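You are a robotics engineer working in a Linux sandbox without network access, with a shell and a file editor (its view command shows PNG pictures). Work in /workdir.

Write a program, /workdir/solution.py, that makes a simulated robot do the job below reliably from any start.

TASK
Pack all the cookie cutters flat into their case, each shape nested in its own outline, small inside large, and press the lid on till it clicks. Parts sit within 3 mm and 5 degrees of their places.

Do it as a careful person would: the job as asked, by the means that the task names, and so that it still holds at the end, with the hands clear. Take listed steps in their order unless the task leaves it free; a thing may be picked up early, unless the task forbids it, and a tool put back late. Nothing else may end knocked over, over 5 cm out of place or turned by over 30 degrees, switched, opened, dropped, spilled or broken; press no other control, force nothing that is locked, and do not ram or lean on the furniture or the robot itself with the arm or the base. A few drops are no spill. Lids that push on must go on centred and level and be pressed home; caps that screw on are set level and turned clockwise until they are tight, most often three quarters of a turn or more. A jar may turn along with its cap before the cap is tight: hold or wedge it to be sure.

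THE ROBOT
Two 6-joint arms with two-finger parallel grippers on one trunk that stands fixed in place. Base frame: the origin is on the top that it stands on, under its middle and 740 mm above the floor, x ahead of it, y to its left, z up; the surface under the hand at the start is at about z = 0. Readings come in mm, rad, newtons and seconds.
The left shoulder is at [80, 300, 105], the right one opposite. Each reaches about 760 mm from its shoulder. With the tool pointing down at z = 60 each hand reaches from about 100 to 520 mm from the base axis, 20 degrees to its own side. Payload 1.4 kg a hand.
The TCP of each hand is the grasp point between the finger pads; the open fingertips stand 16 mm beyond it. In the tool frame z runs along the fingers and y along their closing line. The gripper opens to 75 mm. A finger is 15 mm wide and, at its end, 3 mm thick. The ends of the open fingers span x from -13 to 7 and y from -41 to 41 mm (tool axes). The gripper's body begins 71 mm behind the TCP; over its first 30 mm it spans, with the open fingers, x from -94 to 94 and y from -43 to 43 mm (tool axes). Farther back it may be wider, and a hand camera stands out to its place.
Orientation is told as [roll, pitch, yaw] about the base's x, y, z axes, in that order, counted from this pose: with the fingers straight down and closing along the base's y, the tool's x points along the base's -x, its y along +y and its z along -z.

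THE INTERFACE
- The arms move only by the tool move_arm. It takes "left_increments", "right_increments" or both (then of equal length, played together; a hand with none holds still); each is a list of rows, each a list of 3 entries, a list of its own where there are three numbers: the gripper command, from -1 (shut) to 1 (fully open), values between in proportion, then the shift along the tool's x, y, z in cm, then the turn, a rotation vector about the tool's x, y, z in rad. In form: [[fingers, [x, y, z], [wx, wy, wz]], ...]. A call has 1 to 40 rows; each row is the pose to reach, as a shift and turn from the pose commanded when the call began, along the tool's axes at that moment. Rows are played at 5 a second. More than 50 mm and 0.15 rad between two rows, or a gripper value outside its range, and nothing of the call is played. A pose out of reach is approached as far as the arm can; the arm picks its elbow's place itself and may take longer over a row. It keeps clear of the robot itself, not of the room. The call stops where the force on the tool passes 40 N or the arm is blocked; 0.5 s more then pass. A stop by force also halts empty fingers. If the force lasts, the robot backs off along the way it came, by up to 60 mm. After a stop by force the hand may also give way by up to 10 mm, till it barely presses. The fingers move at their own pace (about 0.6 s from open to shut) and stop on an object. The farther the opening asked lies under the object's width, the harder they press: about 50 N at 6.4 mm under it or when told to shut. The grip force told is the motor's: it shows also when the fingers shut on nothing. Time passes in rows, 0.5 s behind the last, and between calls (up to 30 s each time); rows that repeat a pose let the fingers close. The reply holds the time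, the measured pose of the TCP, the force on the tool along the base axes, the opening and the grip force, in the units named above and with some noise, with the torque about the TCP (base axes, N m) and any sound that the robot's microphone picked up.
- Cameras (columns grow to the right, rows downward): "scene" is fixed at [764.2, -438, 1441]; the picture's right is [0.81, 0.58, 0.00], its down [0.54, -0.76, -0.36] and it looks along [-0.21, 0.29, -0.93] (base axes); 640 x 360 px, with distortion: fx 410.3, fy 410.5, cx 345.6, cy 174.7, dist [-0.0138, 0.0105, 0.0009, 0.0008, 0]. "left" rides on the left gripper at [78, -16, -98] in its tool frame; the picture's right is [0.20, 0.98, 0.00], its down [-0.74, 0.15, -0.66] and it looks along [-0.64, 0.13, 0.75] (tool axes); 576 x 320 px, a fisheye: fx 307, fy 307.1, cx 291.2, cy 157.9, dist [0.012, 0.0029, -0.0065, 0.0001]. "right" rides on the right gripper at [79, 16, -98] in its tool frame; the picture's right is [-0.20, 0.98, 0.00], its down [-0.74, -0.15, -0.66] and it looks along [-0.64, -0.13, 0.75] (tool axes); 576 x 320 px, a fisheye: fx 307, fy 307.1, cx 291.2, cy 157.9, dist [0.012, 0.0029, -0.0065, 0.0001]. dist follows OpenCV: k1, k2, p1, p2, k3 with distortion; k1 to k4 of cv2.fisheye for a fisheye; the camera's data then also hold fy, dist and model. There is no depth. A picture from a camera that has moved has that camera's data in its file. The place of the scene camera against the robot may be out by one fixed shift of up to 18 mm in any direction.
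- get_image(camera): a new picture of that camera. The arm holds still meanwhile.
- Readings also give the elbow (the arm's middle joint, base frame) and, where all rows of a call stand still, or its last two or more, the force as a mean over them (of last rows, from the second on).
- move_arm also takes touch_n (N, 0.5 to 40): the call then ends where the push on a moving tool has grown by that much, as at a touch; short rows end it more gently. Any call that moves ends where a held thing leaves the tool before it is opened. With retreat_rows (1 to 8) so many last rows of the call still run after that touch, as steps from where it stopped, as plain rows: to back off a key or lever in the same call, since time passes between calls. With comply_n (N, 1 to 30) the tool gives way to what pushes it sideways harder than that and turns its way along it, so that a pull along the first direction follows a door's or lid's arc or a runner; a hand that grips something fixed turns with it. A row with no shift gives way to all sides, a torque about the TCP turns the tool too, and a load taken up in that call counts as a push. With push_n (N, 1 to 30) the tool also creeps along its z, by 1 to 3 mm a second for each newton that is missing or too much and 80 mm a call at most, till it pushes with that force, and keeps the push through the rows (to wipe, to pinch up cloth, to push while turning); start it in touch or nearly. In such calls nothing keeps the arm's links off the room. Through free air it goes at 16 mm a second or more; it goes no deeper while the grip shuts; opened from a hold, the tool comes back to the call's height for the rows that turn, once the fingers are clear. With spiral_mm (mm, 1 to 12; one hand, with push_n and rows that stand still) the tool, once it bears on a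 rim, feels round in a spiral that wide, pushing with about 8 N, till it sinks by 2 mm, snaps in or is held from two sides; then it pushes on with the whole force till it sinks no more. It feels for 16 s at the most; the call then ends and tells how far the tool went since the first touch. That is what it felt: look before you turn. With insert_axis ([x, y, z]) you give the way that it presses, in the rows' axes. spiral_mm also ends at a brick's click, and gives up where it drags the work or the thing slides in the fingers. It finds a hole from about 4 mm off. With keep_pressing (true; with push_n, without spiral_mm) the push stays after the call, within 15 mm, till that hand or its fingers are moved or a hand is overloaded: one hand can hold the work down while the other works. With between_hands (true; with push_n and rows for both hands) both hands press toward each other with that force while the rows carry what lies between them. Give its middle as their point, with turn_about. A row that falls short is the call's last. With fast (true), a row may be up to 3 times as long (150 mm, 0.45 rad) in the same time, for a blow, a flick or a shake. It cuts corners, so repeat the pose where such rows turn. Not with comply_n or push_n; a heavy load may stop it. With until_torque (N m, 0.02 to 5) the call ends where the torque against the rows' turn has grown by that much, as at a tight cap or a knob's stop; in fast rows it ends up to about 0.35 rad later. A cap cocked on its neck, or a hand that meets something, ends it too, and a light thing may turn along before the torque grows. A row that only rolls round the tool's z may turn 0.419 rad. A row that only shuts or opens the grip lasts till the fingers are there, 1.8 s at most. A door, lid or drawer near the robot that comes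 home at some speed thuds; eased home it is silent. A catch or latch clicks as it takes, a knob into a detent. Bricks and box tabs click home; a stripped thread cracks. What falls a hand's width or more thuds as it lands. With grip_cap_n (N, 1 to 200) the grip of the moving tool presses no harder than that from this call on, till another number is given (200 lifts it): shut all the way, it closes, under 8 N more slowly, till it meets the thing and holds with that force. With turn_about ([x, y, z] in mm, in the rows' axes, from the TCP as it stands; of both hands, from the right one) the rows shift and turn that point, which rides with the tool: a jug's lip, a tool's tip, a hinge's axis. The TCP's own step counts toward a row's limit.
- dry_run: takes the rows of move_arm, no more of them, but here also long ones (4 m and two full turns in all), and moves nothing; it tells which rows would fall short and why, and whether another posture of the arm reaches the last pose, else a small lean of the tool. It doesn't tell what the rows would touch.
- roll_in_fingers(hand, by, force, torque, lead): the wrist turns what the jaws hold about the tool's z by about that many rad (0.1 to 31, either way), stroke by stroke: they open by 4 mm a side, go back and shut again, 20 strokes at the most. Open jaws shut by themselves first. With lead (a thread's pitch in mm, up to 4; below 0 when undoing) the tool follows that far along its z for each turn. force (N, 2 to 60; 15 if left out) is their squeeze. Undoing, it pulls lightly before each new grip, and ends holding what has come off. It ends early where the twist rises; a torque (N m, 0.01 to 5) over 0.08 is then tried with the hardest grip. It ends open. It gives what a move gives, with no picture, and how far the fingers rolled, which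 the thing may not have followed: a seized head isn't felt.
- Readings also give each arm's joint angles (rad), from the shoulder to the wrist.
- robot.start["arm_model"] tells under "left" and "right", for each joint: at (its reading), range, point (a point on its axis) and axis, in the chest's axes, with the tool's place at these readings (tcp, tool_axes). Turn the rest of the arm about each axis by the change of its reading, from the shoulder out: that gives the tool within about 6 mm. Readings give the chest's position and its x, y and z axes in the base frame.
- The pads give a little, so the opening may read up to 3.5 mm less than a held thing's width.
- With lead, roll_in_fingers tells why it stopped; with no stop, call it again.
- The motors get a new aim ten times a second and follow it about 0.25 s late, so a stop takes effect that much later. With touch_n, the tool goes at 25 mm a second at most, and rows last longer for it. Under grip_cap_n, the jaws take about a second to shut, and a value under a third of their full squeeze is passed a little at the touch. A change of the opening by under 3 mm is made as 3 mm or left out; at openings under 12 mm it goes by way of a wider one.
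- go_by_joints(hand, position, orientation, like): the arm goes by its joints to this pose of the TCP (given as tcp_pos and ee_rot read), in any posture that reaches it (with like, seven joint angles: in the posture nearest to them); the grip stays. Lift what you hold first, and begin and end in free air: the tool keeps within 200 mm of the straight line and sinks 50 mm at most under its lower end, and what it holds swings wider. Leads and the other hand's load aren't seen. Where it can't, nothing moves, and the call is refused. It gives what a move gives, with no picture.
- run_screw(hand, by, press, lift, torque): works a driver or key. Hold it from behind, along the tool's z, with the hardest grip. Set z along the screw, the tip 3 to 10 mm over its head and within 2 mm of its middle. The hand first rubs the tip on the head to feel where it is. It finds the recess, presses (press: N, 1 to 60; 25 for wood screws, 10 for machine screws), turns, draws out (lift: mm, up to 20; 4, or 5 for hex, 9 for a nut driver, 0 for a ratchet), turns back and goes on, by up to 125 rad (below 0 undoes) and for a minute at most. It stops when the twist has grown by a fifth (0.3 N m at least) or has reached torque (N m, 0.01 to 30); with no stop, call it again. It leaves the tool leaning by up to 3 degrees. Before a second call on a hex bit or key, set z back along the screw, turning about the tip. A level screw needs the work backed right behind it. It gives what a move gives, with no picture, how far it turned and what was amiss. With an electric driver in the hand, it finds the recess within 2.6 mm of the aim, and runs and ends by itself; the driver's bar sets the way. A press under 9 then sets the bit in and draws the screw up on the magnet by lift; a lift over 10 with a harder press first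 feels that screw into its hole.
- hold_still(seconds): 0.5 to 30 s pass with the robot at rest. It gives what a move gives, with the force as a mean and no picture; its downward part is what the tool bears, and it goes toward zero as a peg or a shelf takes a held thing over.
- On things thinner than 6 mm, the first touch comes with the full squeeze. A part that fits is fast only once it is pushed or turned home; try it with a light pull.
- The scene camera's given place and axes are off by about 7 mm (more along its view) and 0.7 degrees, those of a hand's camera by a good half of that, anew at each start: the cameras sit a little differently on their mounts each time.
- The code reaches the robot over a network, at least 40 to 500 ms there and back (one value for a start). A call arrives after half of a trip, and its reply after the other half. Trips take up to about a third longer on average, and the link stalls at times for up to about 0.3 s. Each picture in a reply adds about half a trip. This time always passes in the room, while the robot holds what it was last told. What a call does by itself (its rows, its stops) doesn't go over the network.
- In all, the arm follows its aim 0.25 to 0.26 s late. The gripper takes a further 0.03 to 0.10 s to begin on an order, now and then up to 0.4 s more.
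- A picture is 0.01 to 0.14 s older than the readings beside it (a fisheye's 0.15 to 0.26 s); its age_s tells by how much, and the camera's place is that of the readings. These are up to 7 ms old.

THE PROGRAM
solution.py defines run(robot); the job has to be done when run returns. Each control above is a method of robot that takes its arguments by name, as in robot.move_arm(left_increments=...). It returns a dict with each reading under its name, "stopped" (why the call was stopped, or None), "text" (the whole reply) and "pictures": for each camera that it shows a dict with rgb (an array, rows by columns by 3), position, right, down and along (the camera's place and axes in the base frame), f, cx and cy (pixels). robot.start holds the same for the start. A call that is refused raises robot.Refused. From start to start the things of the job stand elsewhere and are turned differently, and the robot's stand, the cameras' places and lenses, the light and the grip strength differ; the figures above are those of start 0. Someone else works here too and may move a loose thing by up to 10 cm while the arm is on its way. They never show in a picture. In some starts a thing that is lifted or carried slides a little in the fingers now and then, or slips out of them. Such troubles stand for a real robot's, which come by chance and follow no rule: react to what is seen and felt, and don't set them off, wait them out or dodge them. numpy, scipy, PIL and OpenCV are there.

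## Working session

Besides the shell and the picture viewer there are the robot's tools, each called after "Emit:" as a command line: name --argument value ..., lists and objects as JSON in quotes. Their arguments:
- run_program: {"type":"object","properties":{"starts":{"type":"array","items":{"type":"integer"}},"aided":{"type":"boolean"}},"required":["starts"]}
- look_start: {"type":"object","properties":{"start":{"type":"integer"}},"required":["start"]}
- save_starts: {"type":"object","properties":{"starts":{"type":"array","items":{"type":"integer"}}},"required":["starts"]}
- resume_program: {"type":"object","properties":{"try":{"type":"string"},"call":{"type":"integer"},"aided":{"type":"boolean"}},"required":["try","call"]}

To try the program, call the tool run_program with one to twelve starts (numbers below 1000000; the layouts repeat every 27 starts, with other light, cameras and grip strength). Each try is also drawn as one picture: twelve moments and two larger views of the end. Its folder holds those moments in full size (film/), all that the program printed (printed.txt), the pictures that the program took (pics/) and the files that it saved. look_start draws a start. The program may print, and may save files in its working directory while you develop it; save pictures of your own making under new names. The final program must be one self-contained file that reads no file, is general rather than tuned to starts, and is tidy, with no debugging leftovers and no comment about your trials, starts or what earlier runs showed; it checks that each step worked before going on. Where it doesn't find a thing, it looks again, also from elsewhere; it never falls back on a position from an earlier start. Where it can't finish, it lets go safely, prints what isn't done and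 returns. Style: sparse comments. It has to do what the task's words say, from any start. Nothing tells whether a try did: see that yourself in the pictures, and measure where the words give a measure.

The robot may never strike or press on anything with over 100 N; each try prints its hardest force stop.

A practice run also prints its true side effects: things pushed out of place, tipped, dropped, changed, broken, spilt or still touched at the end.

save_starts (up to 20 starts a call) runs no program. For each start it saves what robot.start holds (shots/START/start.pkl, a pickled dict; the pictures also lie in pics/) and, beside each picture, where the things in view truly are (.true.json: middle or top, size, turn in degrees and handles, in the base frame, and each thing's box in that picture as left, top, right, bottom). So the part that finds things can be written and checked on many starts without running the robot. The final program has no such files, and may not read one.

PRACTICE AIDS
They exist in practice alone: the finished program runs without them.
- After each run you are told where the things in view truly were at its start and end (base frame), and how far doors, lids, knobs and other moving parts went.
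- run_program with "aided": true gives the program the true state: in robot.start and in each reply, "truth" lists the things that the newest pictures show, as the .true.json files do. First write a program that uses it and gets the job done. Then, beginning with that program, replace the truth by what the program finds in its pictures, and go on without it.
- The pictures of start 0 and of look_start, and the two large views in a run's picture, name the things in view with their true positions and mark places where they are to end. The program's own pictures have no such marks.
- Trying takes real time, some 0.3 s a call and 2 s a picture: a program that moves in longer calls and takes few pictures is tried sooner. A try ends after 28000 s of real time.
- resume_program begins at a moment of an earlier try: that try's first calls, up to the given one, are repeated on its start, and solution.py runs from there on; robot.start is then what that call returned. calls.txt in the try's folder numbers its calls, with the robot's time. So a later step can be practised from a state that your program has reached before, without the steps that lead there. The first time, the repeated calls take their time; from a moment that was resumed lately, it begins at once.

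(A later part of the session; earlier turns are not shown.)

```bash
cd /workdir && cat src/62_plan.py
```

```text
# ---------------------------------------------------------------- what stands where

POLE = np.array([[15 - .28 * z, 0, z, 36 if z < 50 else 22] for z in range(0, 900, 20)])
PAD = pose((-2, 0, 12))
GRIP_HEIGHT = 14.


def hand_pose(x, y, z, yaw, tilt):
    """The tool with the middle of its pads at x, y, z, its fingers leaning toward the yaw."""
    return flat(x, y, yaw, z) @ pose(turn=(0, -tilt, 0)) @ DOWN @ inv(PAD)


@functools.lru_cache(None)
def spans(shape, level):
    """Where the pads can go on a cutter's outside, closing along y, and the width there."""
    P = outline_of(shape, level)
    P = (P + np.linspace(0, 1, 40)[:, None, None] * (np.roll(P, -1, 0) - P)).reshape(-1, 2)
    middle, first, count = {'star': (0, 0, 10), 'heart': (-2.55, PI / 4, 4),
                            'round': (0, 0, 24), 'square': (0, 0, 4)}[shape]
    found = []
    for yaw in first + np.arange(count) * 2 * PI / count:
        T = flat(0, middle, yaw)
        x, y = ((P - T[:2, 3]) @ T[:2, :2]).T
        y = y[np.abs(x) < 7.5]
        found.append((T @ flat(0, (y.max() + y.min()) / 2), y.max() - y.min()))
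    return found


@functools.lru_cache(None)
def hand_points(side, width):
    """Points on the hand in the tool's frame, each with the room that it wants."""
    rows = []
    for z in (16, 11, 6, 0, -7, -15, -26, -38, -50, -64):
        back, front, thick = (np.interp(-z, -FINGER[:, 0], FINGER[:, k]) for k in (1, 2, 3))
        rows += [(x, way * (width / 2 + y), z, 2.5 + max(-z, 0) / 16)
                 for x in np.linspace(back, front, 3 + (z < -20) * 2) for y in (0, thick + .8) for way in (-1, 1)]
    rows += [(x, y, z, 6) for x in np.linspace(-94, 15, 7) for y in np.linspace(-43, 43, 5) for z in (-71, -101)
             if abs(y) > 40 or x in (-94, 15)]
    aside = 17.5 if side == 'right' else -17.5
    return np.array(rows + [(86, aside, -107, 23), (55, aside / 2, -115, 18), (-44, 0, -130, 45), (-44, 0, -166, 45)])


class Grip:
    """A way to take a thing: its pose in the tool's frame before and after the fingers shut."""

    def __init__(self, cost, before, width, opening, after=None, run_up=0.):
        self.cost, self.width, self.opening = cost, width, min(opening, 75.)
        self.open, self.shut, self.back = before, before if after is None else after, pose((0, 0, -run_up))


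def best_first(grips):
    return sorted((grip for grip in grips if grip.cost < np.inf), key=lambda grip: grip.cost)[:16]


class Cutter:
    """A cutter; its shape is known once a hand's camera has seen it."""

    def __init__(self, level, place, shape=None):
        self.level, self.place, self.shape = level, place, shape

    @property
    def body(self):
        return cutter_body(self.shape, self.level)

    @property
    def outline(self):
        return outline_of(self.shape, self.level)

    @property
    def radius(self):
        return norm(self.outline).max() if self.shape else 39 - 4.5 * self.level

    def __str__(self):
        return f'{SIZES[self.level]} {self.shape or COLOURS[self.level]} cutter'


class Lid:
    shape, radius = 'lid', LID_HALF * 2 ** .5
    outline = np.vstack([square(LID_HALF) + s * (np.roll(square(LID_HALF), 1, 0) - square(LID_HALF)) for s in np.arange(8) / 8])

    def __init__(self, place):
        self.place, self.body = place, lid_body()

    def __str__(self):
        return 'lid'


class Table:
    """The things on the table. Packed cutters are told in the case's frame, from the innermost on."""

    def __init__(self):
        self.case = self.lid = self.top = None
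        self.loose, self.nests = [], {shape: [] for shape in POCKETS}
        self.shifts, self.trust = [], {'case': .35, 'lid': .35}

    def shift(self):
        """What is to be added to places in the scene picture."""
        return np.median(self.shifts, axis=0) if self.shifts else np.zeros(2)

    def covers(self, xy, margin=0., case=True):
        squares = [(self.lid, LID_HALF), (self.case if case else None, CASE_HALF)]
        covered = np.zeros(xy.shape[:-1], bool)
        for place, half in squares:
            if place is not None:
                covered |= np.abs((xy - place[:2, 3]) @ place[:2, :2]).max(-1) < half + margin
        return covered

    def update(self, top):
        """Takes in a scene picture; what it hides stays as it was."""
        self.top, shift = top, self.shift()
        for name, (place, share) in (('lid', top.lid), ('case', top.case)):
            known = getattr(self, name)
            if share > self.trust[name]:
                self.trust[name], place = min(share, .68), flat(*shift) @ place
                if known is None:
                    setattr(self, name, place)
                elif norm((place - known)[:2, 3]) > 28:
                    log('scene moves', name, share, place[:2, 3], known[:2, 3])  #D
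                    setattr(self, name, flat(*place[:2, 3], yaw_of(known) + wrap(yaw_of(place) - yaw_of(known), PI / 2)))
        spots = [(level, xy + shift) for level, xy in top.cutters(self.covers(GRID + shift, 12))]
        empty, kept = morph(top.bare, cv2.MORPH_ERODE, 30) & ~top.hidden, []
        for cutter in self.loose:
            at = cutter.place[:2, 3]
            same = [spot for spot in spots if spot[0] == cutter.level and norm(spot[1] - at) < 32]
            if same and not cutter.shape:
                cutter.place = flat(*same[0][1])
            spots = [spot for spot in spots if all(spot is not other for other in same)]
            if same or not empty[cell(at - shift)]:
                kept.append(cutter)
        self.loose = kept + [Cutter(level, flat(*xy)) for level, xy in spots]

    def add(self, thing, place):
        thing.place = place
        if thing.shape == 'lid':
            self.lid = place
        else:
            self.loose.append(thing)

    def remove(self, thing):
        if thing.shape == 'lid':
            self.lid = None
        else:
            self.loose.remove(thing)

    def missing(self, level):
        """The shapes of that size that are still to be packed."""
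        return [shape for shape, nest in self.nests.items()
                if (level < 3 or shape == 'round') and all(cutter.level != level for cutter in nest)]

    def seat(self, shape, turns=0):
        return flat(*POCKETS[shape], turns * 2 * PI / SYMMETRY[shape], CASE_FLOOR)

    def room(self, X, skip=()):
        """How far points stay from the table and from the things on it."""
        z = X[:, 2]
        discs = [(*c.place[:2, 3], c.radius, c.place[2, 3] + HEIGHT) for c in self.loose if c not in skip]
        discs += [(*(self.case @ nest[-1].place)[:2, 3], nest[-1].radius, CASE_FLOOR + HEIGHT)
                  for shape, nest in self.nests.items() if nest and shape not in skip]
        room = z + 1000 * ('table' in skip)
        if 'case' not in skip:
            out = np.abs(apply(inv(self.case), X)[:, :2]).max(1) - CASE_HALF
            room = np.min([room, np.maximum(np.abs(out + 1.5) - 1.5, z - CASE_RIM), np.maximum(out, z - CASE_RIDGE + 2)], 0)
        if self.lid is not None and 'lid' not in skip:
            out = np.abs(apply(inv(self.lid), X)[:, :2]).max(1) - LID_HALF
            room = np.minimum(room, np.maximum(out, z - self.lid[2, 3] - LID_TOP))
            if 'knob' not in skip:
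                discs.append((*self.lid[:2, 3], KNOB_RADIUS, self.lid[2, 3] + KNOB_TOP))
        if discs:
            x, y, radius, top = np.array(discs).T
            room = np.minimum(room, np.maximum(np.hypot(X[:, :1] - x, X[:, 1:2] - y) - radius, X[:, 2:] - top).min(1))
        return room


class Planner:
    """Rates poses of the working arm and finds ways between them."""

    TRAVEL_HEIGHT = 52.

    def __init__(self, arm, idle, table):
        self.arm, self.idle, self.table = arm, idle, table
        self.carry()

    def carry(self, grasp=np.eye(4), outline=np.zeros((0, 2))):
        self.load = np.c_[apply(grasp, np.c_[outline, outline[:, 0] * 0]), outline[:, 0] * 0 + 5]

    def polar(self, xy):
        d = xy - self.arm.chain.base[:2]
        return np.arctan2(d[1], d[0]), norm(d)

    def points(self, T, width):
        P = np.vstack([hand_points(self.arm.side, round(width)), self.load])
        return apply(T, P[:, :3]), P[:, 3]

    def clear_of_robot(self, q, X, want):
        """How far the arm stays from the pole, the other arm and its own foot."""
        tall = np.vstack([POLE, self.idle.balls(self.idle.q)])
        P = np.vstack([np.c_[X, want][want > 4], self.arm.balls(q).reshape(7, 7, 4)[:, 2:4].reshape(-1, 4)])
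        tall = tall[norm(tall[:, :3] - X[0]) < 480]
        room = (norm(P[:, None, :3] - tall[:, :3]) - P[:, 3:] - tall[:, 3]).min(initial=99)
        off = X - self.arm.chain.base * [1, 1, 0]
        column = np.maximum(norm(off[:, :2]) - 45, X[:, 2] - 150)
        plate = np.maximum((np.abs(off[:, :2]) - [36, 100]).max(1), X[:, 2] - 20)
        return min(room, (np.minimum(column, plate) - want).min())

    def rate(self, T, width, skip=(), least=.04):
        """The cost of a pose of the tool: infinite where it is out of reach or the hand would touch something."""
        q = self.arm.angles(T)
        margin = self.arm.chain.margin(q)
        if margin < least:
            return np.inf
        X, want = self.points(T, width)
        hand = slice(len(X) - len(self.load))
        room = min((self.table.room(X[hand], skip) - want[hand]).min(), self.clear_of_robot(q, X, want))
        if room < 0:
            return np.inf
        overhang = self.table.top.overhang[cell(X[:, :2] - self.table.shift())].max()
        stretch = ramp(FOREARM_BEND - q[2], -.7, -.2)
        return 2 * ramp(-margin, -.25, 0) ** 2 + 3 * stretch ** 2 + 2 / (1 + room) + overhang / 30

    def lifted(self, q, rise):
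        """Straight up. A stretched elbow stays as it is, and the hand leans a little instead."""
        chain, goal = self.arm.chain, raised(self.arm.tool(q), rise)
        if q[2] > FOREARM_BEND + .9:
            up = self.arm.angles(goal)
            if chain.margin(up) > .03:
                return up
        up = q.copy()
        for _ in range(2):
            miss = (inv(self.arm.tool(up)) @ goal)[:3, 3]
            up[[1, 3]] += np.linalg.lstsq(chain.jacobian(up)[:3, [1, 3]], miss, rcond=None)[0]
            up[3] = min(up[3], chain.high[3] - .02)
        return up

    def lowest(self, q):
        X, want = self.points(self.arm.tool(q), self.arm.width)
        return (X[:, 2] - np.maximum(want - 6, 0)).min()

    def climb(self, q):
        rise = self.TRAVEL_HEIGHT - self.lowest(q)
        return [q] + [self.lifted(q, h) for h in np.linspace(0, rise, int(rise / 12) + 2)[1:]] if rise > 2 else [q]

    def across(self, stops):
        """Joint angles that pass through the stops and stay level between them."""
        path = []
        for a, b in zip(stops, stops[1:]):
            low = self.lowest(a), self.lowest(b)
            for s in np.linspace(0, 1, int(np.abs(b - a).max() / .12) + 2)[1:]:
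                q = a + s * (b - a)
                path.append(self.lifted(q, low[0] + s * (low[1] - low[0]) - self.lowest(q)) if s < 1 else q)
        return path

    def route(self, start, goal):
        """A clear way up, across and down, or None."""
        up, down = self.climb(start), self.climb(goal)[::-1]
        for between in itertools.chain([[]], self.detours(up[-1], down[0])):
            path = self.across([up[-1]] + between + [down[0]])
            if all(self.arm.chain.margin(q) > 0 and self.clear_of_robot(q, *self.points(self.arm.tool(q), 75)) > 0
                   for q in path):
                return up[1:] + path + down[1:]
        return None

    def detours(self, a, b):
        """Stops for ways that keep nearer to the arm's foot or farther from it."""
        base = self.arm.chain.base[:2]
        rolls = (0, 1.5, -1.5) if len(self.load) < 32 else np.arange(-7, 8) * .2
        for z, radius, roll in itertools.product((85, 130, 250), (240, 160, 130, 330), rolls):
            yield [self.arm.angles(hand_pose(*base + radius * unit_at(q[0]), z, q[0] + roll, 0)) for q in (a, b)]

    def viewpoints(self, target, rolls=(0, .8, -.8, 1.6, -1.6), heights=(70, 105, 150, 200)):
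        """Poses from which the camera has a point in open view, the better ones first."""
        swing, found = self.polar(target[:2])[0], []
        for roll, tilt, z, gaze in itertools.product(rolls, (0, .25, .5, -.3), heights, (.47, .62)):
            T = hand_pose(0, 0, z, swing + roll, tilt)
            eye, ray = apply(T, self.arm.seat[:3, 3]), T[:3, :3] @ [-np.sin(gaze), 0, np.cos(gaze)]
            distance = (target[2] - eye[2]) / ray[2]
            T[:2, 3] += (target - eye - distance * ray)[:2]
            found.append((distance / 100 + 2 * max(gaze + tilt - .5, 0) + .4 * abs(roll) + abs(tilt), T))
        found = [(cost + self.rate(T, 75), T) for cost, T in found]
        return [T for cost, T in sorted(found, key=lambda f: f[0]) if cost < np.inf]

    def grasps(self, cutter, place, skip, tilts):
        """The cost of each grip of a cutter that stands at a place, at each tilt of the hand."""
        return np.array([[self.rate(place @ T @ hand_pose(0, 0, GRIP_HEIGHT, 0, tilt), min(width + 14, 75), skip)
                          for tilt in tilts] for T, width in spans(cutter.shape, cutter.level)])

    def picks(self, cutter, place):
        """Grips across a cutter, the best first. Those that do not suit its pocket cost over 50."""
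        tilts = np.array([-.6, -.45, -.3, -.15, 0, .15, .3, .42, .54, .64, .72, .79])
        in_pocket = norm((place - self.table.case @ self.table.seat(cutter.shape))[:2, 3]) < 6
        pick = self.grasps(cutter, place, [cutter] + [cutter.shape] * int(in_pocket), tilts) + 2 * np.abs(tilts)
        put = self.grasps(cutter, self.table.case @ self.table.seat(cutter.shape), [cutter, cutter.shape], tilts)
        put += np.where(np.abs(tilts + .02) < .45, 3 * np.abs(tilts + .1), np.inf)
        kinds = len(put) // SYMMETRY[cutter.shape]
        cost = pick + np.minimum([put[k % kinds::kinds].min(0) for k in range(len(put))], 50)
        found = []
        for k, j in np.argwhere(np.isfinite(cost)):
            T, width = spans(cutter.shape, cutter.level)[k]
            found.append(Grip(cost[k, j], inv(T @ hand_pose(0, 0, GRIP_HEIGHT, 0, tilts[j])), width, width + 16))
        return best_first(found)

    def pinches(self, cutter):
        """Grips on the near wall of a far cutter, with one finger above the other; they tip it up."""
        P, found, opening = cutter.outline, [], 21.
        swing = self.polar(cutter.place[:2, 3])[0]
        for a, b in zip(P, np.roll(P, -1, 0)):
            wall = flat(*(a + b) / 2, np.arctan2(*(b - a)[::-1]) + PI / 2)
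            if abs(wrap(yaw_of(cutter.place @ wall) - swing)) > .9:
                continue
            for tilt, side, roll in itertools.product(np.arange(.5, 1.2, .05), (-1, 1), (0, .25)):
                T = pose(turn=(0, -tilt, 0)) @ DOWN @ flat(0, 0, side * (PI / 2 - roll))
                tips = apply(T, [(-1, way * opening / 2, 16) for way in (-1, 1)])
                T = wall @ pose((1.5, 0, 5.5 + 5 * roll) - tips[tips[:, 2].argmin()]) @ T
                cost = self.rate(cutter.place @ T, opening, [cutter]) + 8 * tilt + 4 * roll
                shut = inv(wall @ pose((1, 0, HEIGHT + 3)) @ DOWN @ flat(0, 0, side * PI / 2))
                found.append(Grip(cost, inv(T), WALL, opening, shut, 14.))
        return best_first(found)

    def knob_grips(self, place):
        swing, found = self.polar(place[:2, 3])[0], []
        for roll, tilt in itertools.product(np.arange(-4, 5) * .3, (0, .15, .3, .42, .52, .62)):
            T = hand_pose(*place[:2, 3], place[2, 3] + KNOB_TOP - 14, swing + roll, tilt)
            cost = self.rate(T, 60, ['knob']) + 4 * tilt + .3 * abs(roll)
            found.append(Grip(cost, inv(T) @ place, 2 * KNOB_RADIUS, 60))
        return best_first(found)

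    def drags(self, place):
        """Strokes of the shut fingers on the lid's top that bring it nearer, the best first."""
        base, (swing, reach), found = self.arm.chain.base[:2], self.polar(place[:2, 3]), []
        spot = min(apply(place, np.c_[Lid.outline * .72, Lid.outline[:, 0] * 0])[:, :2], key=lambda xy: norm(xy - base))
        inner = morph(self.table.top.top, cv2.MORPH_ERODE, 40)
        for turn, goal in itertools.product(np.arange(-6, 7) * .07, (reach - 60, min(reach - 60, 595))):
            shifts = np.linspace(0, 1, 7)[:, None] * (base + goal * unit_at(swing + turn) - place[:2, 3])
            swept = (apply(place, np.c_[Lid.outline, Lid.outline[:, 0] * 0])[:, :2] + shifts[1:, None]).reshape(-1, 2)
            room = self.table.room(np.c_[swept, swept[:, 0] * 0], ['lid', 'table']).min()
            if room > 5 and inner[cell(swept[-32:] - self.table.shift())].all():
                found.append((60 / room + 3 * abs(turn) + goal / 50, spot + shifts))
        strokes = []
        for cost, line in sorted(found, key=lambda f: f[0])[:6]:
            for tilt, roll in itertools.product(np.arange(.3, 1.3, .1), (-1.5, -1.1, 1.1, 1.5)):
                poses = [flat(*xy, self.polar(xy)[0], LID_TOP + 3) @ pose(turn=(0, -tilt, 0)) @ DOWN
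                         @ flat(0, 0, roll, -16) for xy in line]
                worst = max(self.rate(T, 0, ['lid']) for T in poses[:1])
                worst += max(self.rate(T, 0, ['lid']) for T in poses[1:]) if worst < np.inf else 0
                strokes.append((cost + worst + 3 * tilt, poses))
        return [poses for cost, poses in sorted(strokes, key=lambda s: s[0]) if cost < np.inf]
```

```bash
cd /workdir && cat src/70_hand.py
```

```text
# ---------------------------------------------------------------- seeing and handling

ROUGH = (8, 8, 6, 4, 3, 2, 2)


class Worker:
    """One arm at work, with what it knows of the table. The other arm stays folded."""

    def __init__(self, robot):
        self.robot, self.table = robot, Table()
        self.arm, self.idle = Arm(robot, 'left'), Arm(robot, 'right')
        self.held = self.sight = self.plan = None
        self.tips_seen = False

    @property
    def grasp(self):
        """The held thing in the tool's frame; sight has it in the camera's."""
        return self.arm.mount() @ self.sight

    def survey(self, picture=None):
        picture = picture or self.robot.get_image(camera='scene')['pictures']['scene']
        balls = np.vstack([POLE] + [arm.balls(arm.q) for arm in (self.arm, self.idle)])
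        self.table.update(TopView(View(picture), balls))
        log('survey', ' '.join(f'{c.level}{(c.shape or "")[:2]}' for c in self.table.loose), self.table.shift())  #D

    def fold(self, arm, radius, outward=0.):
        arm.anchor()
        swing = outward * np.sign(arm.chain.base[1])
        goal = hand_pose(*arm.chain.base[:2] + radius * unit_at(swing), 100, swing, 0)
        if not arm.follow([arm.angles(blend(arm.tool(), goal, s)) for s in np.linspace(0, 1, 6)[1:]]):
            print(f'The {arm.side} arm did not fold all the way.')

    def prepare(self):
        """Folds both arms out of the view, chooses the one nearer to the case and calibrates it there."""
        table = self.table
        self.survey(self.robot.start['pictures']['scene'])
        for radius in (210, 170):
            for arm in (self.arm, self.idle):
                self.fold(arm, radius)
            self.survey()
            if table.case is not None:
                break
        else:
            raise Trouble('the case was not found')
        self.arm, self.idle = sorted((self.arm, self.idle), key=lambda arm: norm(arm.chain.base - table.case[:3, 3]))
        self.plan = Planner(self.arm, self.idle, table)
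        self.fold(self.idle, 175, .6)
        told = table.case[:2, 3]
        self.find_case(fresh=True)
        for roll in (1.3, -1.3):
            if self.go_to_first(self.plan.viewpoints(apply(table.case, (0, 0, CASE_FLOOR)), [roll], [85, 110])):
                self.see_case(self.look(), wide=True)
        table.shifts.append(table.case[:2, 3] - told)
        for place in [cutter.place for cutter in table.loose] + [table.lid] * (table.lid is not None):
            place[:2, 3] += table.shift()
        self.survey()

    def move(self, path, **options):
        if not self.arm.follow(path, **options):
            raise Trouble('the arm was stopped')

    def climb(self):
        path = self.plan.climb(self.arm.q)[1:]
        if path:
            self.move(path, step=18)
        if not self.arm.sure:
            self.arm.anchor()

    def way_to(self, q, onward=()):
        """A clear way to the joint angles, tried out where it comes near the robot's own body."""
        if not self.arm.sure:
            self.climb()
        arm, path = self.arm, self.plan.route(self.arm.q, q)
        if path is None:
            return None
        whole = path + list(onward)
        if min(self.plan.polar(arm.tool(q)[:2, 3])[1] for q in whole[len(whole) // 3:]) < 190:
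            if not arm.can_run(whole):
                log('dry run refused')  #D
                return None
        return path

    def go_to_first(self, poses):
        for T in poses[:8]:
            path = self.way_to(self.arm.angles(T))
            if path:
                self.move(path)
                return True
        return False

    def go_and_look(self, target, attempt, **options):
        """Takes a picture of a point, from a different side at each attempt."""
        rolls = [(0, .8, -.8, 1.6, -1.6), (.8, 1.6), (-.8, -1.6), (0,)][attempt % 4]
        if self.held is None:
            self.arm.opening = 75.
        if not (self.go_to_first(self.plan.viewpoints(target, rolls, **options))
                or self.go_to_first(self.plan.viewpoints(target))):
            log('no viewpoint', target)  #D
        return self.look()

    def look(self):
        view = self.arm.look()
        if not self.tips_seen and self.held is None and self.arm.width > 45:
            self.tips_seen = self.arm.find_fingertips(view)
            log('tips', self.tips_seen, self.arm.state[9:12])  #D
        return view

    def contents(self, case):
        return [(cutter.body, case @ cutter.place) for nest in self.table.nests.values() for cutter in nest[-1:]]

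    def load_in_view(self):
        return [] if self.held is None else [(self.held.body, self.sight)]

    def see_case(self, view, wide=False, fresh=False):
        """The case in the camera's frame, or None."""
        body, start = case_body(), inv(self.arm.camera()) @ self.table.case

        def fit_from(T, reach):
            T = view.slide(body, T, reach, self.load_in_view() + self.contents(T)) if reach else T
            return view.fit(body, T, (15, 15, 15, .08, .08, .1), ROUGH, self.load_in_view() + self.contents(T))

        fit = fit_from(start, 0)
        if fresh or not fit.good(.62, 60):
            turns = np.arange(4) * PI / 2 if wide else [0]
            fits = [fit_from(start @ flat(0, 0, turn + more), 80 if wide else 40)
                    for turn in turns for more in ((0, .14, -.14) if wide else [0])]
            fit = max(fits + [fit], key=lambda f: f.share * (f.count > 50))
        log('case', fit.share, fit.count, twist(inv(start) @ fit.place) * [1, 1, 1, 1e3, 1e3, 1e3], quiet=True)  #D
        if not fit.good(.5, 50):
            return None
        self.table.case, self.table.trust['case'] = self.arm.learn('case', fit, fresh), .68
        return fit.place

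    def find_case(self, fresh=False):
        for attempt in range(5):
            view = self.go_and_look(apply(self.table.case, (0, 0, CASE_FLOOR)), attempt, heights=(110, 150))
            if self.see_case(view, True, fresh) is not None:
                return
            self.survey()
        raise Trouble('the case was not found')

    def spot_cutter(self, view, level, near, radius, foot=0.):
        """The cutter of that size that shows around a point, or None. The table takes note of it."""
        table, camera = self.table, self.arm.camera()
        shapes = table.missing(level)
        guesses = view.guess_cutters(camera, level, shapes, near, radius, foot, lambda xy: table.covers(xy, 6, foot == 0))
        fits = [(view.fit(cutter_body(shape, level), inv(camera) @ place, (8, 8, 5, .04, .04, .2)), shape)
                for shape, place in guesses[:6]]
        log('spot', level, near, [(s, round(f.share, 2), f.count) for f, s in fits])  #D
        fit, shape = max(fits, key=lambda f: f[0].share * (f[0].count > 30), default=(None, None))
        if fit is None or not fit.good(.72):
            return None
        cutter = Cutter(level, None, shape)
        self.note(cutter, fit, fresh=True)
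        for old in [c for c in table.loose if c.level == level]:
            if old.shape == shape or norm((old.place - cutter.place)[:2, 3]) < 32:
                table.loose.remove(old)
                if not old.shape:
                    table.shifts.append(table.shift() + (cutter.place - old.place)[:2, 3])
        table.loose.append(cutter)
        return cutter

    def note(self, cutter, fit, fresh=False):
        place = self.arm.camera() @ fit.place
        if abs(place[2, 3]) < 5 + 10 * fresh and tilt_of(place) < .08 and not self.table.covers(place[:2, 3]):
            self.arm.learn('thing', fit, fresh)
            place = self.arm.camera() @ fit.place
        cutter.place = levelled(place, place[2, 3]) if tilt_of(place) < .06 else place

    def see_again(self, cutter):
        view, back = self.look(), inv(self.arm.camera())
        others = self.contents(back @ self.table.case) + [(case_body(), back @ self.table.case)]
        for slide in (False, True):
            start = view.slide(cutter.body, back @ cutter.place, 30) if slide else back @ cutter.place
            fit = view.fit(cutter.body, start, (8, 8, 6, .04, .04, .1), ROUGH, others)
            log('again', fit.share, fit.count, twist(inv(back @ cutter.place) @ fit.place) * [1, 1, 1, 1e3, 1e3, 1e3], quiet=True)  #D
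            if fit.good(.7):
                return self.note(cutter, fit)
        trouble, cutter.shape = Trouble(f'the {cutter} is not where it was'), None
        raise trouble

    def see_held(self, view, known=True):
        """Measures how the thing sits in the fingers. A faint picture does not overrule a known pose."""
        body, start = self.held.body, self.sight
        fit = view.fit(body, start, (4, 4, 4, .08, .08, .1), ROUGH)
        if not fit.good(.78):
            pad = inv(self.arm.mount()) @ PAD
            starts = [view.slide(body, pad @ pose(turn=(0, turn, 0)) @ inv(pad) @ start, 30)
                      for turn in (0, .2, -.2, .4, -.4)]
            fit = max([view.fit(body, T, (8, 8, 8, .2, .2, .2), ROUGH) for T in starts] + [fit], key=lambda f: f.share)
            steady = view.fit(body, start, (.1, .1, .1, .002, .002, .002), (2, 2))
            log('steady', steady.share, fit.share, quiet=True)  #D
            if known and steady.share > max(fit.share - .17, .3):
                return
        log('held', fit.share, fit.count, twist(inv(start) @ fit.place) * [1, 1, 1, 1e3, 1e3, 1e3], quiet=True)  #D
        if not fit.good(.55):
            raise Trouble(f'the {self.held} does not show in the fingers')
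        self.sight = fit.place

    def take(self, thing, grip):
        """Shuts the fingers on a thing, lifts it and looks how it sits."""
        arm = self.arm
        arm.grip(0, grip_cap_n=40. if thing.shape == 'lid' else 18.)
        log('take', str(thing), grip.width, arm.width)  #D
        if not grip.width - 7 < arm.width < grip.width + 5:
            arm.grip(grip.opening)
            raise Trouble(f'the fingers missed the {thing}')
        self.held, self.sight, self.held_width = thing, inv(arm.mount()) @ grip.shut, arm.width
        self.plan.carry(grip.shut, thing.outline)
        self.table.remove(thing)
        self.climb()
        self.see_held(self.look(), known=False)
        self.plan.carry(self.grasp, thing.outline)

    def let_go(self, rise=34.):
        arm, self.held = self.arm, None
        self.plan.carry()
        arm.grip(arm.width + 14)
        self.move([self.plan.lifted(arm.q, rise * s) for s in (.3, .6, 1)], step=12)

    def pick(self, thing, grips, see):
        """Takes a thing with the first of the grips that has a clear way; see measures its place anew."""
        arm, plan = self.arm, self.plan
        for grip in grips:
            goal = arm.angles(thing.place @ inv(grip.open) @ grip.back)
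            path = self.way_to(plan.lifted(goal, 34), [goal])
            if path:
                break
        else:
            raise Trouble(f'there is no clear way to the {thing}')
        log('pick', str(thing), thing.place[:3, 3], 'cost', grip.cost, 'q', goal * 1000)  #D
        arm.opening = grip.opening
        self.move(path)
        see(thing)
        goal = arm.angles(thing.place @ inv(grip.open) @ grip.back)
        if arm.chain.margin(goal) < .01 or norm((arm.tool() - arm.tool(goal))[:2, 3]) > 30:
            raise Trouble(f'the {thing} is not where it was')
        if norm((arm.tool() - arm.tool(goal))[:2, 3]) > 8:
            self.move([plan.lifted(goal, 34)], step=12)
        self.move([plan.lifted(goal, rise) for rise in (28, 19, 10, 0)], step=12)
        see(thing)
        if grip.back[2, 3]:
            self.move([arm.angles(thing.place @ inv(grip.open))], step=6, free=False)
        tolerance = np.array([2, 2, 1.2, .05, .05, 1 if thing.shape in ('round', 'lid') else .06])
        log('at grasp', arm.miss(grip.open, thing.place) * [1, 1, 1, 1e3, 1e3, 1e3])  #D
        arm.trim(grip.open, thing.place, tolerance)
        log('at grasp', arm.miss(grip.open, thing.place) * [1, 1, 1, 1e3, 1e3, 1e3])  #D
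        if norm(arm.miss(grip.open, thing.place) / tolerance) > 3:
            raise Trouble(f'the fingers did not get down beside the {thing}')
        self.take(thing, grip)

    def free_places(self, radius):
        """Spots of bare table in easy reach, with room for a thing of that radius."""
        table, base = self.table, self.arm.chain.base[:2]
        xy = base + np.vstack([circle(r, int(r / 6)) for r in range(240, 540, 35)])
        inner = morph(table.top.top, cv2.MORPH_ERODE, 2 * radius + 40)
        xy = xy[inner[cell(xy - table.shift())] & (norm(xy) > radius + 110) & (xy[:, 0] > base[0])]
        room = table.room(np.c_[xy, np.zeros(len(xy))], ['table']) - radius
        return xy[room > 18], room[room > 18]

    def set_aside(self, handy):
        """Stands the held thing on a free spot, if possible in a pose that is handy for the next grip."""
        arm, plan, thing = self.arm, self.plan, self.held
        now, options = arm.tool() @ self.grasp, []
        xy, room = self.free_places(thing.radius)
        costs = 40 / room + norm(xy - now[:2, 3]) / 200 + np.abs(norm(xy - arm.chain.base[:2]) - 380) / 100
        for k in np.argsort(costs)[:24]:
            for yaw in np.arange(12) * PI / 6:
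                place = flat(*xy[k], yaw)
                options.append((costs[k] + plan.rate(place @ inv(self.grasp), arm.width + 14), place))
        places = [place for cost, place in sorted(options, key=lambda o: o[0]) if cost < np.inf]
        plan.carry()
        best = list(itertools.islice(filter(handy, places[:24]), 1))
        plan.carry(self.grasp, thing.outline)
        for place in best + places[:12]:
            path = self.way_to(plan.lifted(arm.angles(place @ inv(self.grasp)), 36))
            if path:
                break
        else:
            raise Trouble(f'there is no free spot for the {thing}')
        log('aside', place[:2, 3], len(best))  #D
        self.move(path)
        self.see_held(self.look())
        goal = arm.angles(place @ inv(self.grasp))
        self.move([plan.lifted(goal, rise) for rise in (20, 10, 0)], step=10, free=False)
        log('put down', arm.miss(self.grasp, place) * [1, 1, 1, 1e3, 1e3, 1e3])  #D
        self.table.add(thing, levelled(arm.tool() @ self.grasp))
        self.let_go()
```

```bash
cd /workdir && cat src/75_pack.py src/80_lid.py dev/harness.py dev/m1.py dev/replay.py dev/build.sh
```

```text
class Packer(Worker):
    """Packs the cutters from the smallest on, each larger one lowered over those in its pocket."""

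    def see_nest(self, view, case, cutters):
        """Measures packed cutters against the case; False if one does not show."""
        for cutter in cutters:
            start = case @ cutter.place
            hiding = self.load_in_view() + [(c.body, case @ c.place) for c in self.table.nests[cutter.shape] if c is not cutter]
            fit = view.fit(cutter.body, start, (3, 3, .3, .008, .008, .08), others=hiding)
            steady = view.fit(cutter.body, start, (.1, .1, .1, .002, .002, .002), (2, 2), hiding)
            log('  nest', cutter.level, fit.share, steady.share, fit.count, twist(inv(self.table.seat(cutter.shape)) @ inv(case) @ fit.place) * [1, 1, 1, 1e3, 1e3, 1e3], quiet=True)  #D
            if fit.good(min(max(steady.share + .17, .5), .75), 20):
                cutter.place = levelled(inv(case) @ fit.place, CASE_FLOOR)
            elif not steady.good(.25, 10):
                return False
        return True

    def see_pocket(self, seat, over_nest):
        """Where the held cutter has to go: on its seat, or else round the one that stands there."""
        view, cutter = self.look(), self.held
        self.see_held(view)
        case = self.see_case(view)
        if case is None:
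            raise Trouble('the case is not where it was')
        if over_nest:
            inner = self.table.nests[cutter.shape][-1]
            if not self.see_nest(view, case, [inner]):
                raise Trouble(f'the {inner} does not show in its pocket')
            turn = wrap(yaw_of(inner.place) - yaw_of(seat), 2 * PI / SYMMETRY[cutter.shape])
            seat = flat(*inner.place[:2, 3], yaw_of(seat) + turn, CASE_FLOOR)
        goal = self.arm.camera() @ case @ seat
        if cutter.shape == 'round':
            goal = goal @ flat(0, 0, yaw_of(inv(goal) @ self.arm.tool() @ self.grasp))
        return goal

    def tolerance(self):
        return np.array([.55, .55, 1.6, .032, .032, 1 if self.held.shape == 'round' else .022])

    def line_up(self, seat, over_nest, height):
        """Holds the cutter that high right over its goal."""
        arm, tolerance = self.arm, self.tolerance()
        threaded = bool(self.table.nests[self.held.shape]) and not over_nest
        for attempt in range(8):
            goal = raised(self.see_pocket(seat, over_nest), height)
            miss = arm.miss(self.grasp, goal)
            log('line up', height, miss * [1, 1, 1, 1e3, 1e3, 1e3], norm(miss / tolerance))  #D
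            if norm(miss / tolerance / [1, 1, 1, 2, 2, 1]) < 1.2 + .15 * attempt:
                return goal
            if self.plan.rate(goal @ inv(self.grasp), arm.width, [self.held.shape], 0) == np.inf:
                raise Trouble(f'the {self.held} sits too badly in the fingers')
            if not threaded and (norm(miss[:2]) > 5 or miss[2] > 8 or norm(miss[3:]) > .08):
                self.move([arm.angles(raised(goal, 2.5) @ inv(self.grasp))], step=8)
            arm.trim(self.grasp, goal, tolerance, 4 + int(miss[2] / 6))
        raise Trouble(f'the {self.held} could not be lined up')

    def pass_rim(self, seat, over_nest, rim):
        """Lowers the held cutter past a rim of that height."""
        arm, tolerance = self.arm, self.tolerance() * [.9, .9, .75, 1.7, 1.7, 1.4]
        for _ in range(4):
            goal = raised(self.line_up(seat, over_nest, rim + 3.5), -7.5)
            arm.edge_toward(self.grasp, goal, tolerance, 8)
            if arm.miss(self.grasp, goal)[2] > 1.8:
                arm.trim(self.grasp, goal, tolerance, 2)
            miss = arm.miss(self.grasp, self.see_pocket(seat, over_nest))
            log('passed', rim, miss * [1, 1, 1, 1e3, 1e3, 1e3])  #D
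            if miss[2] + 20 * norm(miss[3:5]) < rim - .5 and norm(miss[:2]) < 1.8:
                return
        raise Trouble(f'the {self.held} does not go in')

    def insert(self):
        """Sets the held cutter into its pocket. False if this grip does not allow it."""
        arm, plan, table, cutter = self.arm, self.plan, self.table, self.held
        seats = [table.seat(cutter.shape, k) for k in range(SYMMETRY[cutter.shape])]
        costs = [plan.rate(table.case @ seat @ inv(self.grasp), arm.width + 14, [cutter.shape]) for seat in seats]
        if min(costs) == np.inf or tilt_of(self.grasp @ DOWN) > .5 or arm.width < 15:
            return False
        seat = seats[np.argmin(costs)]
        if not self.go_to_first([raised(table.case @ seat, HEIGHT + 13) @ inv(self.grasp)]):
            return False
        if table.nests[cutter.shape]:
            self.pass_rim(seat, True, HEIGHT)
        try:
            self.pass_rim(seat, False, CASE_RIDGE - CASE_FLOOR)
        except Trouble as trouble:
            log('low trouble', trouble)  #D
            miss = arm.miss(self.grasp, table.case @ seat)
            if arm.width < self.held_width - 12 or norm(miss[:2]) > 3 or miss[2] > 12:
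                raise
        cutter.place = levelled(inv(table.case) @ arm.tool() @ self.grasp, CASE_FLOOR)
        table.nests[cutter.shape].append(cutter)
        self.let_go()
        self.check_nest(cutter)
        return True

    def off_seat(self, cutter):
        """The cutter's distance and turn from its seat, as a share of what is allowed."""
        off = inv(self.table.seat(cutter.shape)) @ cutter.place
        turn = wrap(yaw_of(off), 2 * PI / SYMMETRY[cutter.shape]) * (cutter.shape != 'round')
        return max(norm(off[:3, 3]) / 3, abs(turn) / np.radians(5), tilt_of(off) / np.radians(5))

    def check_nest(self, cutter):
        """Looks at the cutter just packed; if it sits badly, it counts as loose again."""
        table = self.table
        nest = table.nests[cutter.shape]
        for attempt in range(3):
            view = self.go_and_look(apply(table.case, cutter.place[:3, 3]), attempt) if attempt else self.look()
            case = self.see_case(view)
            if case is None:
                continue
            others = [(c.body, case @ c.place) for c in nest[:-1]] + [(case_body(), case)]
            lying, free = (view.fit(cutter.body, case @ cutter.place, spread, others=others)
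                           for spread in ((3, 3, .4, .008, .008, .08), (4, 4, 4, .1, .1, .1)))
            log('CHECK', str(cutter), lying.share, free.share, twist(inv(case @ table.seat(cutter.shape)) @ lying.place)[:2], twist(inv(case @ table.seat(cutter.shape)) @ free.place) * [1, 1, 1, 1e3, 1e3, 1e3])  #D
            if lying.good(max(.62, free.share - .12)):
                cutter.place = levelled(inv(case) @ lying.place, CASE_FLOOR)
                self.see_nest(view, case, nest[:-1])
                log('  inner', np.array([self.off_seat(c) * 3 for c in nest]))  #D
                if self.off_seat(cutter) < .75:
                    return
                break
            if free.good(.75) and attempt:
                cutter.place = inv(case) @ free.place
                if self.off_seat(cutter) < .75:
                    cutter.place = levelled(cutter.place, CASE_FLOOR)
                    return
                break
        table.add(nest.pop(), table.case @ cutter.place)
        raise Trouble(f'the {cutter} is not on its seat')

    def find_cutter(self, spot):
        """Looks for the cutter that the table has at a spot."""
        near = spot.place[:2, 3]
        foot = CASE_FLOOR if self.table.covers(near) else 0.
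        for attempt in range(3):
            view = self.go_and_look(np.r_[near, foot + HEIGHT / 2], attempt)
            cutter = self.spot_cutter(view, spot.level, near, 40 + 40 * attempt, foot)
            if cutter:
                return cutter
        self.table.remove(spot)
        raise Trouble(f'the {spot} is not where it seemed to be')

    def pack_one(self, level):
        plan, table = self.plan, self.table
        if self.held is None:
            spots = [c for c in table.loose if c.level == level]
            if not spots:
                raise Trouble(f'a {SIZES[level]} cutter was not found')
            cutter = min(spots, key=lambda c: abs(plan.polar(c.place[:2, 3])[1] - 330) - 1000 * bool(c.shape))
            if not cutter.shape:
                cutter = self.find_cutter(cutter)
            self.pick(cutter, plan.picks(cutter, cutter.place) or plan.pinches(cutter), self.see_again)
        if self.insert():
            self.survey()
        else:
            cutter = self.held
            self.set_aside(lambda place: any(grip.cost < 50 for grip in plan.picks(cutter, place)))

    def recover(self):
        """Gets back to a known state after a trouble."""
        arm, table = self.arm, self.table
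        if self.held is not None and arm.width < self.held_width - 12:
            table.add(Cutter(self.held.level, None), levelled(arm.tool() @ self.grasp))
            self.held = None
            self.plan.carry()
        self.climb()
        self.survey()

    def pack_cutters(self):
        troubles = 0
        for level in (3, 2, 1, 0):
            while self.table.missing(level):
                try:
                    self.pack_one(level)
                except Trouble as trouble:
                    print(f'Trying again: {trouble}.')
                    log('TROUBLE', trouble)  #D
                    troubles += 1
                    if troubles > 7:
                        raise
                    self.recover()


class Closer(Packer):
    """Fetches the lid and presses it on."""

    def see_lid(self, lid, view=None, wide=False):
        view = view or self.look()
        back = inv(self.arm.camera())
        start, others = back @ lid.place, [(case_body(), back @ self.table.case)]
        fit = view.fit(lid.body, start, (15, 15, 4, .03, .03, .1), ROUGH, others)
        if wide or not fit.good(.7, 50):
            starts = [view.slide(lid.body, start @ flat(0, 0, turn), 60, others) for turn in np.arange(-5, 6) * .14]
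            fit = max([view.fit(lid.body, T, (25, 25, 15, .08, .08, .1), ROUGH, others) for T in starts] + [fit],
                      key=lambda f: f.count)
        log('lid', fit.share, fit.count, twist(inv(start) @ fit.place) * [1, 1, 1, 1e3, 1e3, 1e3])  #D
        if not fit.good(.55, 50):
            raise Trouble('the lid is not where it was')
        self.arm.learn('thing', fit, wide)
        self.table.add(lid, levelled(self.arm.camera() @ fit.place))

    def find_lid(self):
        lid = Lid(self.table.lid)
        self.see_lid(lid, self.go_and_look(lid.place[:3, 3] + LID_TOP * UP, 0, heights=(110, 150, 200)), True)
        return lid

    def draw_in(self, lid):
        arm, plan = self.arm, self.plan
        for stroke in plan.drags(lid.place)[:8]:
            line = [arm.angles(T) for T in stroke]
            path = self.way_to(plan.lifted(line[0], 30))
            if path:
                break
        else:
            raise Trouble('the lid is out of reach')
        log('drag', stroke[0][:3, 3], stroke[-1][:3, 3], line[0] * 1000)  #D
        arm.opening = 0.
        self.move(path + [plan.lifted(line[0], 15), line[0]], step=30)
        self.move([arm.pressed(line[0], 6)], step=14, free=False)
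        log('pressed', arm.tool()[:3, 3], (arm.aim - arm.q) * 1000, (arm.pressed(line[0], 6) - line[0]) * 1000)  #D
        self.move([arm.pressed(q, 6) for q in line[1:]], step=14, free=False)
        log('dragged', arm.tool()[:3, 3], (arm.aim - arm.q) * 1000)  #D
        self.table.lid = pose(np.r_[(arm.tool() - stroke[0])[:2, 3], 0]) @ lid.place
        self.move([arm.q, plan.lifted(arm.q, 45)], step=18, free=False)
        self.survey()

    def fetch_lid(self):
        """Ends with the lid held by an upright hand."""
        plan = self.plan
        for _ in range(7):
            lid = self.find_lid()
            grips = plan.knob_grips(lid.place)
            if not grips:
                self.draw_in(lid)
                continue
            self.pick(lid, grips, self.see_lid)
            if tilt_of(self.grasp @ DOWN) < .25:
                return
            self.set_aside(lambda place: True)
        raise Trouble('the lid could not be brought near')

    def hover_lid(self):
        """Brings the lid close over the case, and tells its pose on the table's level there."""
        arm, plan, table = self.arm, self.plan, self.table
        turns = [flat(0, 0, k * PI / 2) for k in range(4)]
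        turn = min(turns, key=lambda T: plan.rate(raised(table.case @ T, CASE_RIM) @ inv(self.grasp), arm.width))
        over = raised(table.case @ turn, CASE_RIM + 14) @ inv(self.grasp)
        side = np.sign(arm.seat[1, 3])
        for x, y in ((0, -120), (60, -60), (55, 0)):
            if self.go_to_first([over @ pose((x, y * side, 0))]):
                view = self.look()
                self.see_held(view)
                self.see_case(view)
        self.move([arm.angles(raised(table.case @ turn, CASE_RIM + h) @ inv(self.grasp)) for h in (14, 6)], step=10)
        goal = raised(table.case @ turn, CASE_RIM + 4)
        arm.trim(self.grasp, goal, np.array([.5, .5, 1.5, .012, .012, .005]), 8)
        log('hover', arm.miss(self.grasp, goal) * [1, 1, 1, 1e3, 1e3, 1e3])  #D
        self.see_held(self.look())
        return table.case @ turn

    def close(self):
        arm = self.arm
        self.fetch_lid()
        seat = self.hover_lid()
        arm.edge_toward(self.grasp, raised(seat, CASE_RIM - 5), np.array([.5, .5, 1., .03, .03, .006]), 9)
        log('lowered', arm.miss(self.grasp, seat) * [1, 1, 1, 1e3, 1e3, 1e3])  #D
        self.see_held(self.look())
        arm.play([arm.aim] * 10, push_n=25, spiral_mm=4)
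        log('pressed', arm.miss(self.grasp, seat) * [1, 1, 1, 1e3, 1e3, 1e3], arm.reply['text'])  #D
        arm.aim, arm.sure = arm.motor, False
        self.look()
        self.let_go(50)
        self.look()



import pickle, time, traceback
LOG=[]; LIMIT=900
class Spy:
    def __init__(s,robot): s.r=robot; s.start=robot.start; s.Refused=robot.Refused
    def __getattr__(s,name):
        def f(**kw):
            t=time.time()
            if len(LOG)>LIMIT: raise RuntimeError('call limit')
            try: r=getattr(s.r,name)(**kw)
            except s.Refused as e: LOG.append(dict(call=name,kw=kw,refused=str(e))); raise
            k=dict(r)
            if 'pictures' in k: k['pictures']={c:dict(p,rgb=cv2.imencode('.png',np.asarray(p['rgb']))[1]) for c,p in k['pictures'].items()}
            LOG.append(dict(call=name,kw=kw,r=k,dt=time.time()-t))
            if name=='get_image': log('#%d'%len(LOG),kw['camera'])
            return r
        return f
def run(robot):
    t=time.time()
    try: dev_main(Spy(robot))
    except Exception: log(traceback.format_exc()); print(traceback.format_exc()[-200:])
    finally:
        print('calls',len(LOG),'real',round(time.time()-t))
        if True:
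            pickle.dump((robot.start,LOG),open('log.pkl','wb')); open('log.txt','w').write('\n'.join(LINES))
LIMIT=900
def dev_main(robot):
    P=Closer(robot)
    P.prepare(); P.pack_cutters(); log('PACKED',len(LOG)); P.close()
"""python3 replay.py RUN [solution]: replays a run's replies through the present code"""
import sys,pickle,cv2,numpy as np,importlib.util
class Replay:
    replay=True
    class Refused(Exception): pass
    class End(BaseException): pass
    def __init__(s,run,until=None): s.start,s.L=pickle.load(open(f'/workdir/runs/{run}/log.pkl','rb')); s.k=0; s.until=until or len(s.L)
    def __getattr__(s,name):
        def f(**kw):
            if s.k>=s.until: raise s.End()
            e=s.L[s.k]; s.k+=1
            if e['call']!=name: print('DIVERGED at',s.k,e['call'],name); raise s.End()
            if 'refused' in e: raise s.Refused(e['refused'])
            return unpack(e['r'])
        return f
def unpack(r):
    r=dict(r)
    if 'pictures' in r: r['pictures']={c:dict(p,rgb=cv2.imdecode(p['rgb'],1)) for c,p in r['pictures'].items()}
    return r
def module(path):
    spec=importlib.util.spec_from_file_location('m',path); m=importlib.util.module_from_spec(spec); spec.loader.exec_module(m); return m
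def until(run,n,path=None):
    """state of the program just after call n"""
    m=module(path or f'/workdir/runs/{run}/solution.py'); R=Replay(run,n); keep=[]
    init=m.Worker.__init__
    def spy(self,robot): keep.append(self); init(self,robot)
    m.Worker.__init__=spy
    look=m.Arm.look; views=[]
    def l(self):
        v=look(self); v.cam=self.camera(); v.n=R.k; views.append(v); return v
    m.Arm.look=l
    try: m.dev_main(R)
    except R.End: pass
    except m.Trouble as e: print('trouble',e)
    return m,keep[0],views
#!/bin/bash
cd /workdir; cat src/[0-9]*.py > dev/sol.py; cp dev/sol.py solution.py
[ -n "$1" ] && cat "$@" >> solution.py
python3 -m py_compile solution.py
```

```bash
cd /workdir/runs && grep -v '^nudge\|^follow\|^#\|^case\|^held\|^steady\|^again\|^survey\|^at grasp\|^  nest' 013_start22/log.txt | cut -c1-330 | sed 's/  */ /g' | head -70
```

```text
tips False [0. 0. 0.]
tips False [ 0.1 -0. -1.7]
tips False [-1.1 -2.5 -0.6]
tips False [-1. -2.8 -0.9]
spot 3 [597.1 367.5] [('round', 0.93, 67)]
pick tiny round cutter [606.6 347.8 0. ] cost 3.37 q [ 292.8 1050.1 742.5 1119.8 399.6 -1833.8]
tips True [-0.7 -3. 3.1]
TROUBLE the fingers did not get down beside the tiny round cutter
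pick tiny round cutter [604.6 348.5 0. ] cost 3.11 q [-113. 996.8 864.8 1027.8 -463.2 1897.7]
take tiny round cutter 39.22 37.60
line up 8.50 [ 1.4 -3.8 22.5 14.7 7.6 -0. ] 15.86
line up 8.50 [ 0.3 -0.6 -1.2 2.6 10.2 -0. ] 1.42
line up 8.50 [-0.2 -0.2 -1.1 -0.5 5.1 -0. ] 0.90
passed 5.00 [-1.5 0.8 0.7 13.1 23.7 3.1]
CHECK tiny round cutter 0.85 0.87 [ 0.5 -1.7] [ 0.6 -1.4 -2.4 6.8 2.8 2318.1]
 inner [1.7]
spot 2 [304.8 564.7] [('star', 0.99, 96), ('star', 0.99, 96), ('star', 0.99, 96)]
pick small star cutter [309. 560.4 -0.2] cost 0.91 q [ 734.6 516.8 1542.1 964.8 -39.9 736.8]
take small star cutter 34.02 34.10
line up 8.50 [ 1.5 -4.3 31. 4. -0.7 -6.3] 21.06
line up 8.50 [-1.3 1.6 -2.2 3.4 10.5 0.5] 4.04
line up 8.50 [ 0.2 0.1 -0. -3.3 -0.4 2.4] 0.46
passed 5.00 [ -0.9 -0.8 1.1 -17.7 14.2 -1.2]
CHECK small star cutter 0.96 0.95 [ 0.2 -1.2] [ 0.2 -0.9 -1.2 -5.9 8. 1255.8]
 inner [1.2]
spot 2 [115.8 75.7] [('heart', 0.98, 100), ('heart', 0.98, 100), ('heart', 0.98, 100)]
pick small heart cutter [112.2 76.1 -0.1] cost 0.99 q [-1523.8 -99.6 2297.8 822.6 -35.1 1758.3]
STOP time_s: 162.1
left_tcp_pos: [119.6, 37.8, 58.9]
left_ee_rot: [0.117, 0.058, 2.997]
left_force: [0.3, 0.3, 1.9]
left_wrist_torque: [0.07, 0.0, 0.05]
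left_finger_gap: 53.9
left_grasp_force: 0.2
left_joint angles: [1.531, -0.134, 0.0, 2.236, 0.916, 1.606, -1.761]
left_elbow: [59.1, 316.0, 367.0]
left hand out of reach, approached as far as the arm can: row 6 (row 6: the arm would meet the robot's bod
TROUBLE the arm was stopped
pick small heart cutter [111.5 76.5 0.1] cost 0.98 q [-1527.7 -101.8 2297.6 825. -35. 1763.6]
STOP time_s: 169.9
left_tcp_pos: [120.5, 39.9, 57.6]
left_ee_rot: [0.106, 0.054, 3.002]
left_force: [-1.0, -0.1, 2.8]
left_wrist_torque: [0.05, 0.03, 0.04]
left_finger_gap: 53.9
left_grasp_force: 0.1
left_joint angles: [1.525, -0.131, 0.0, 2.236, 0.923, 1.604, -1.761]
left_elbow: [59.0, 315.1, 367.0]
left hand out of reach, approached as far as the arm can: row 3 (row 3: the arm would meet the robot's 
TROUBLE the arm was stopped
pick small heart cutter [111.4 76.9 -0.2] cost 0.99 q [-1528.4 -102.8 2299.8 823.9 -34.5 1762.1]
STOP time_s: 178.3
left_tcp_pos: [119.9, 39.4, 58.5]
left_ee_rot: [0.112, 0.056, 2.998]
left_force: [-0.1, 0.3, 1.2]
left_wrist_torque: [0.03, 0.0, -0.03]
left_finger_gap: 53.9
left_grasp_force: 0.0
left_joint angles: [1.529, -0.136, 0.0, 2.238, 0.92, 1.606, -1.761]
left_elbow: [59.0, 316.1, 367.1]
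left hand out of reach, approached as far as the arm can: row 5 (row 5: the arm would meet the robot's bo
TROUBLE the arm was stopped
pick small heart cutter [111.4 77. -0.1] cost 0.99 q [-1528.3 -103.1 2299.7 824.5 -34.9 1761. ]
STOP time_s: 186.9
left_tcp_pos: [120.9, 39.9, 57.5]
left_ee_rot: [0.115, 0.058, 3.002]
left_force: [-0.7, -0.1, 1.3]
left_wrist_torque: [0.04, 0.03, 0.01]
left_finger_gap: 53.9
left_grasp_force: 0.1
```

```bash
cd /workdir/runs && sed -n '/PACKED/,$p' 013_start24/log.txt | cut -c1-430 | sed 's/  */ /g' | head -40; grep -n 'STOP\|TROUBLE' 013_start6/log.txt | cut -c1-450
```

```text
PACKED 669
follow [ 4.7 -0.2 1.6 -1. -6. 3.5] [ 1 1 -1 1 -1 -1]
#673 right
lid 0.99 157 [-4.4 -4.7 5.4 38.6 -1. -1.2]
pick lid [-109. -161.5 0. ] cost 0.22 q [2452. 5.5 2149.5 1000. 8.7 28.1]
follow [ 2.8 9. -2.6 3.9 -0. 3.1] [ 1 1 1 -1 0 1]
#675 right
lid 0.99 144 [-0.2 0.8 1.1 17.4 4.1 1.8]
follow [ 2.6 -1.4 -0.8 2.3 1. -2.4] [-1 1 1 -1 -1 -1]
#677 right
lid 0.99 143 [-0.1 0.5 0.7 11.9 4. 1.1]
at grasp [-0.2 -0.6 0.2 -4.2 -1.1 4. ]
at grasp [-0.2 -0.6 0.2 -4.2 -1.1 4. ]
take lid 32.60 31.20
follow [-0.1 -0.6 1.3 -3.2 -0.3 -2.1] [ 0 -1 -1 1 0 0]
#680 right
held 0.96 128 [ 0.2 0.3 0.6 8.8 -1.6 -1.6]
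STOP time_s: 1008.7
left_tcp_pos: [196.3, 396.6, 111.1]
left_ee_rot: [0.011, 0.012, 0.599]
left_force: [0.4, -0.8, -0.5]
left_wrist_torque: [-0.01, 0.0, -0.02]
left_finger_gap: 75.0
left_grasp_force: 0.1
left_joint angles: [-0.604, -0.222, 0.0, 2.079, 1.297, 1.581, -0.005]
left_elbow: [29.4, 277.9, 363.0]
right_tcp_pos: [-60.1, -123.0, 100.8]
right_ee_rot: [0.004, -0.009, 1.989]
right_force: [-2.3, 2.6
follow [2299.6 75.7 -135. 40.5 -1.4 -925.3] [-1 1 1 -1 -1 1]
Traceback (most recent call last):
 File "solution.py", line 1795, in run
 try: dev_main(Spy(robot))
 ~~~~~~~~^^^^^^^^^^^^
 File "solution.py", line 1804, in dev_main
 P.prepare(); P.pack_cutters(); log('PACKED',len(LOG)); P.close()
 ~~~~~~~^^
 File "solution.py", line 1764, in close
 seat = self.hover_lid()
 File "solution.py", line 1754, in hover_lid
6:STOP time_s: 10.7
238:STOP time_s: 234.6
252:TROUBLE the arm was stopped
399:TROUBLE the small star cutter is not where it was
414:TROUBLE the small star cutter is not where it was
779:TROUBLE the small heart cutter does not show in its pocket
788:TROUBLE the small heart cutter does not show in its pocket
797:TROUBLE the small heart cutter does not show in its pocket
806:TROUBLE the small heart cutter does not show in its pocket
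815:TROUBLE the small heart cutter does not show in its pocket
```

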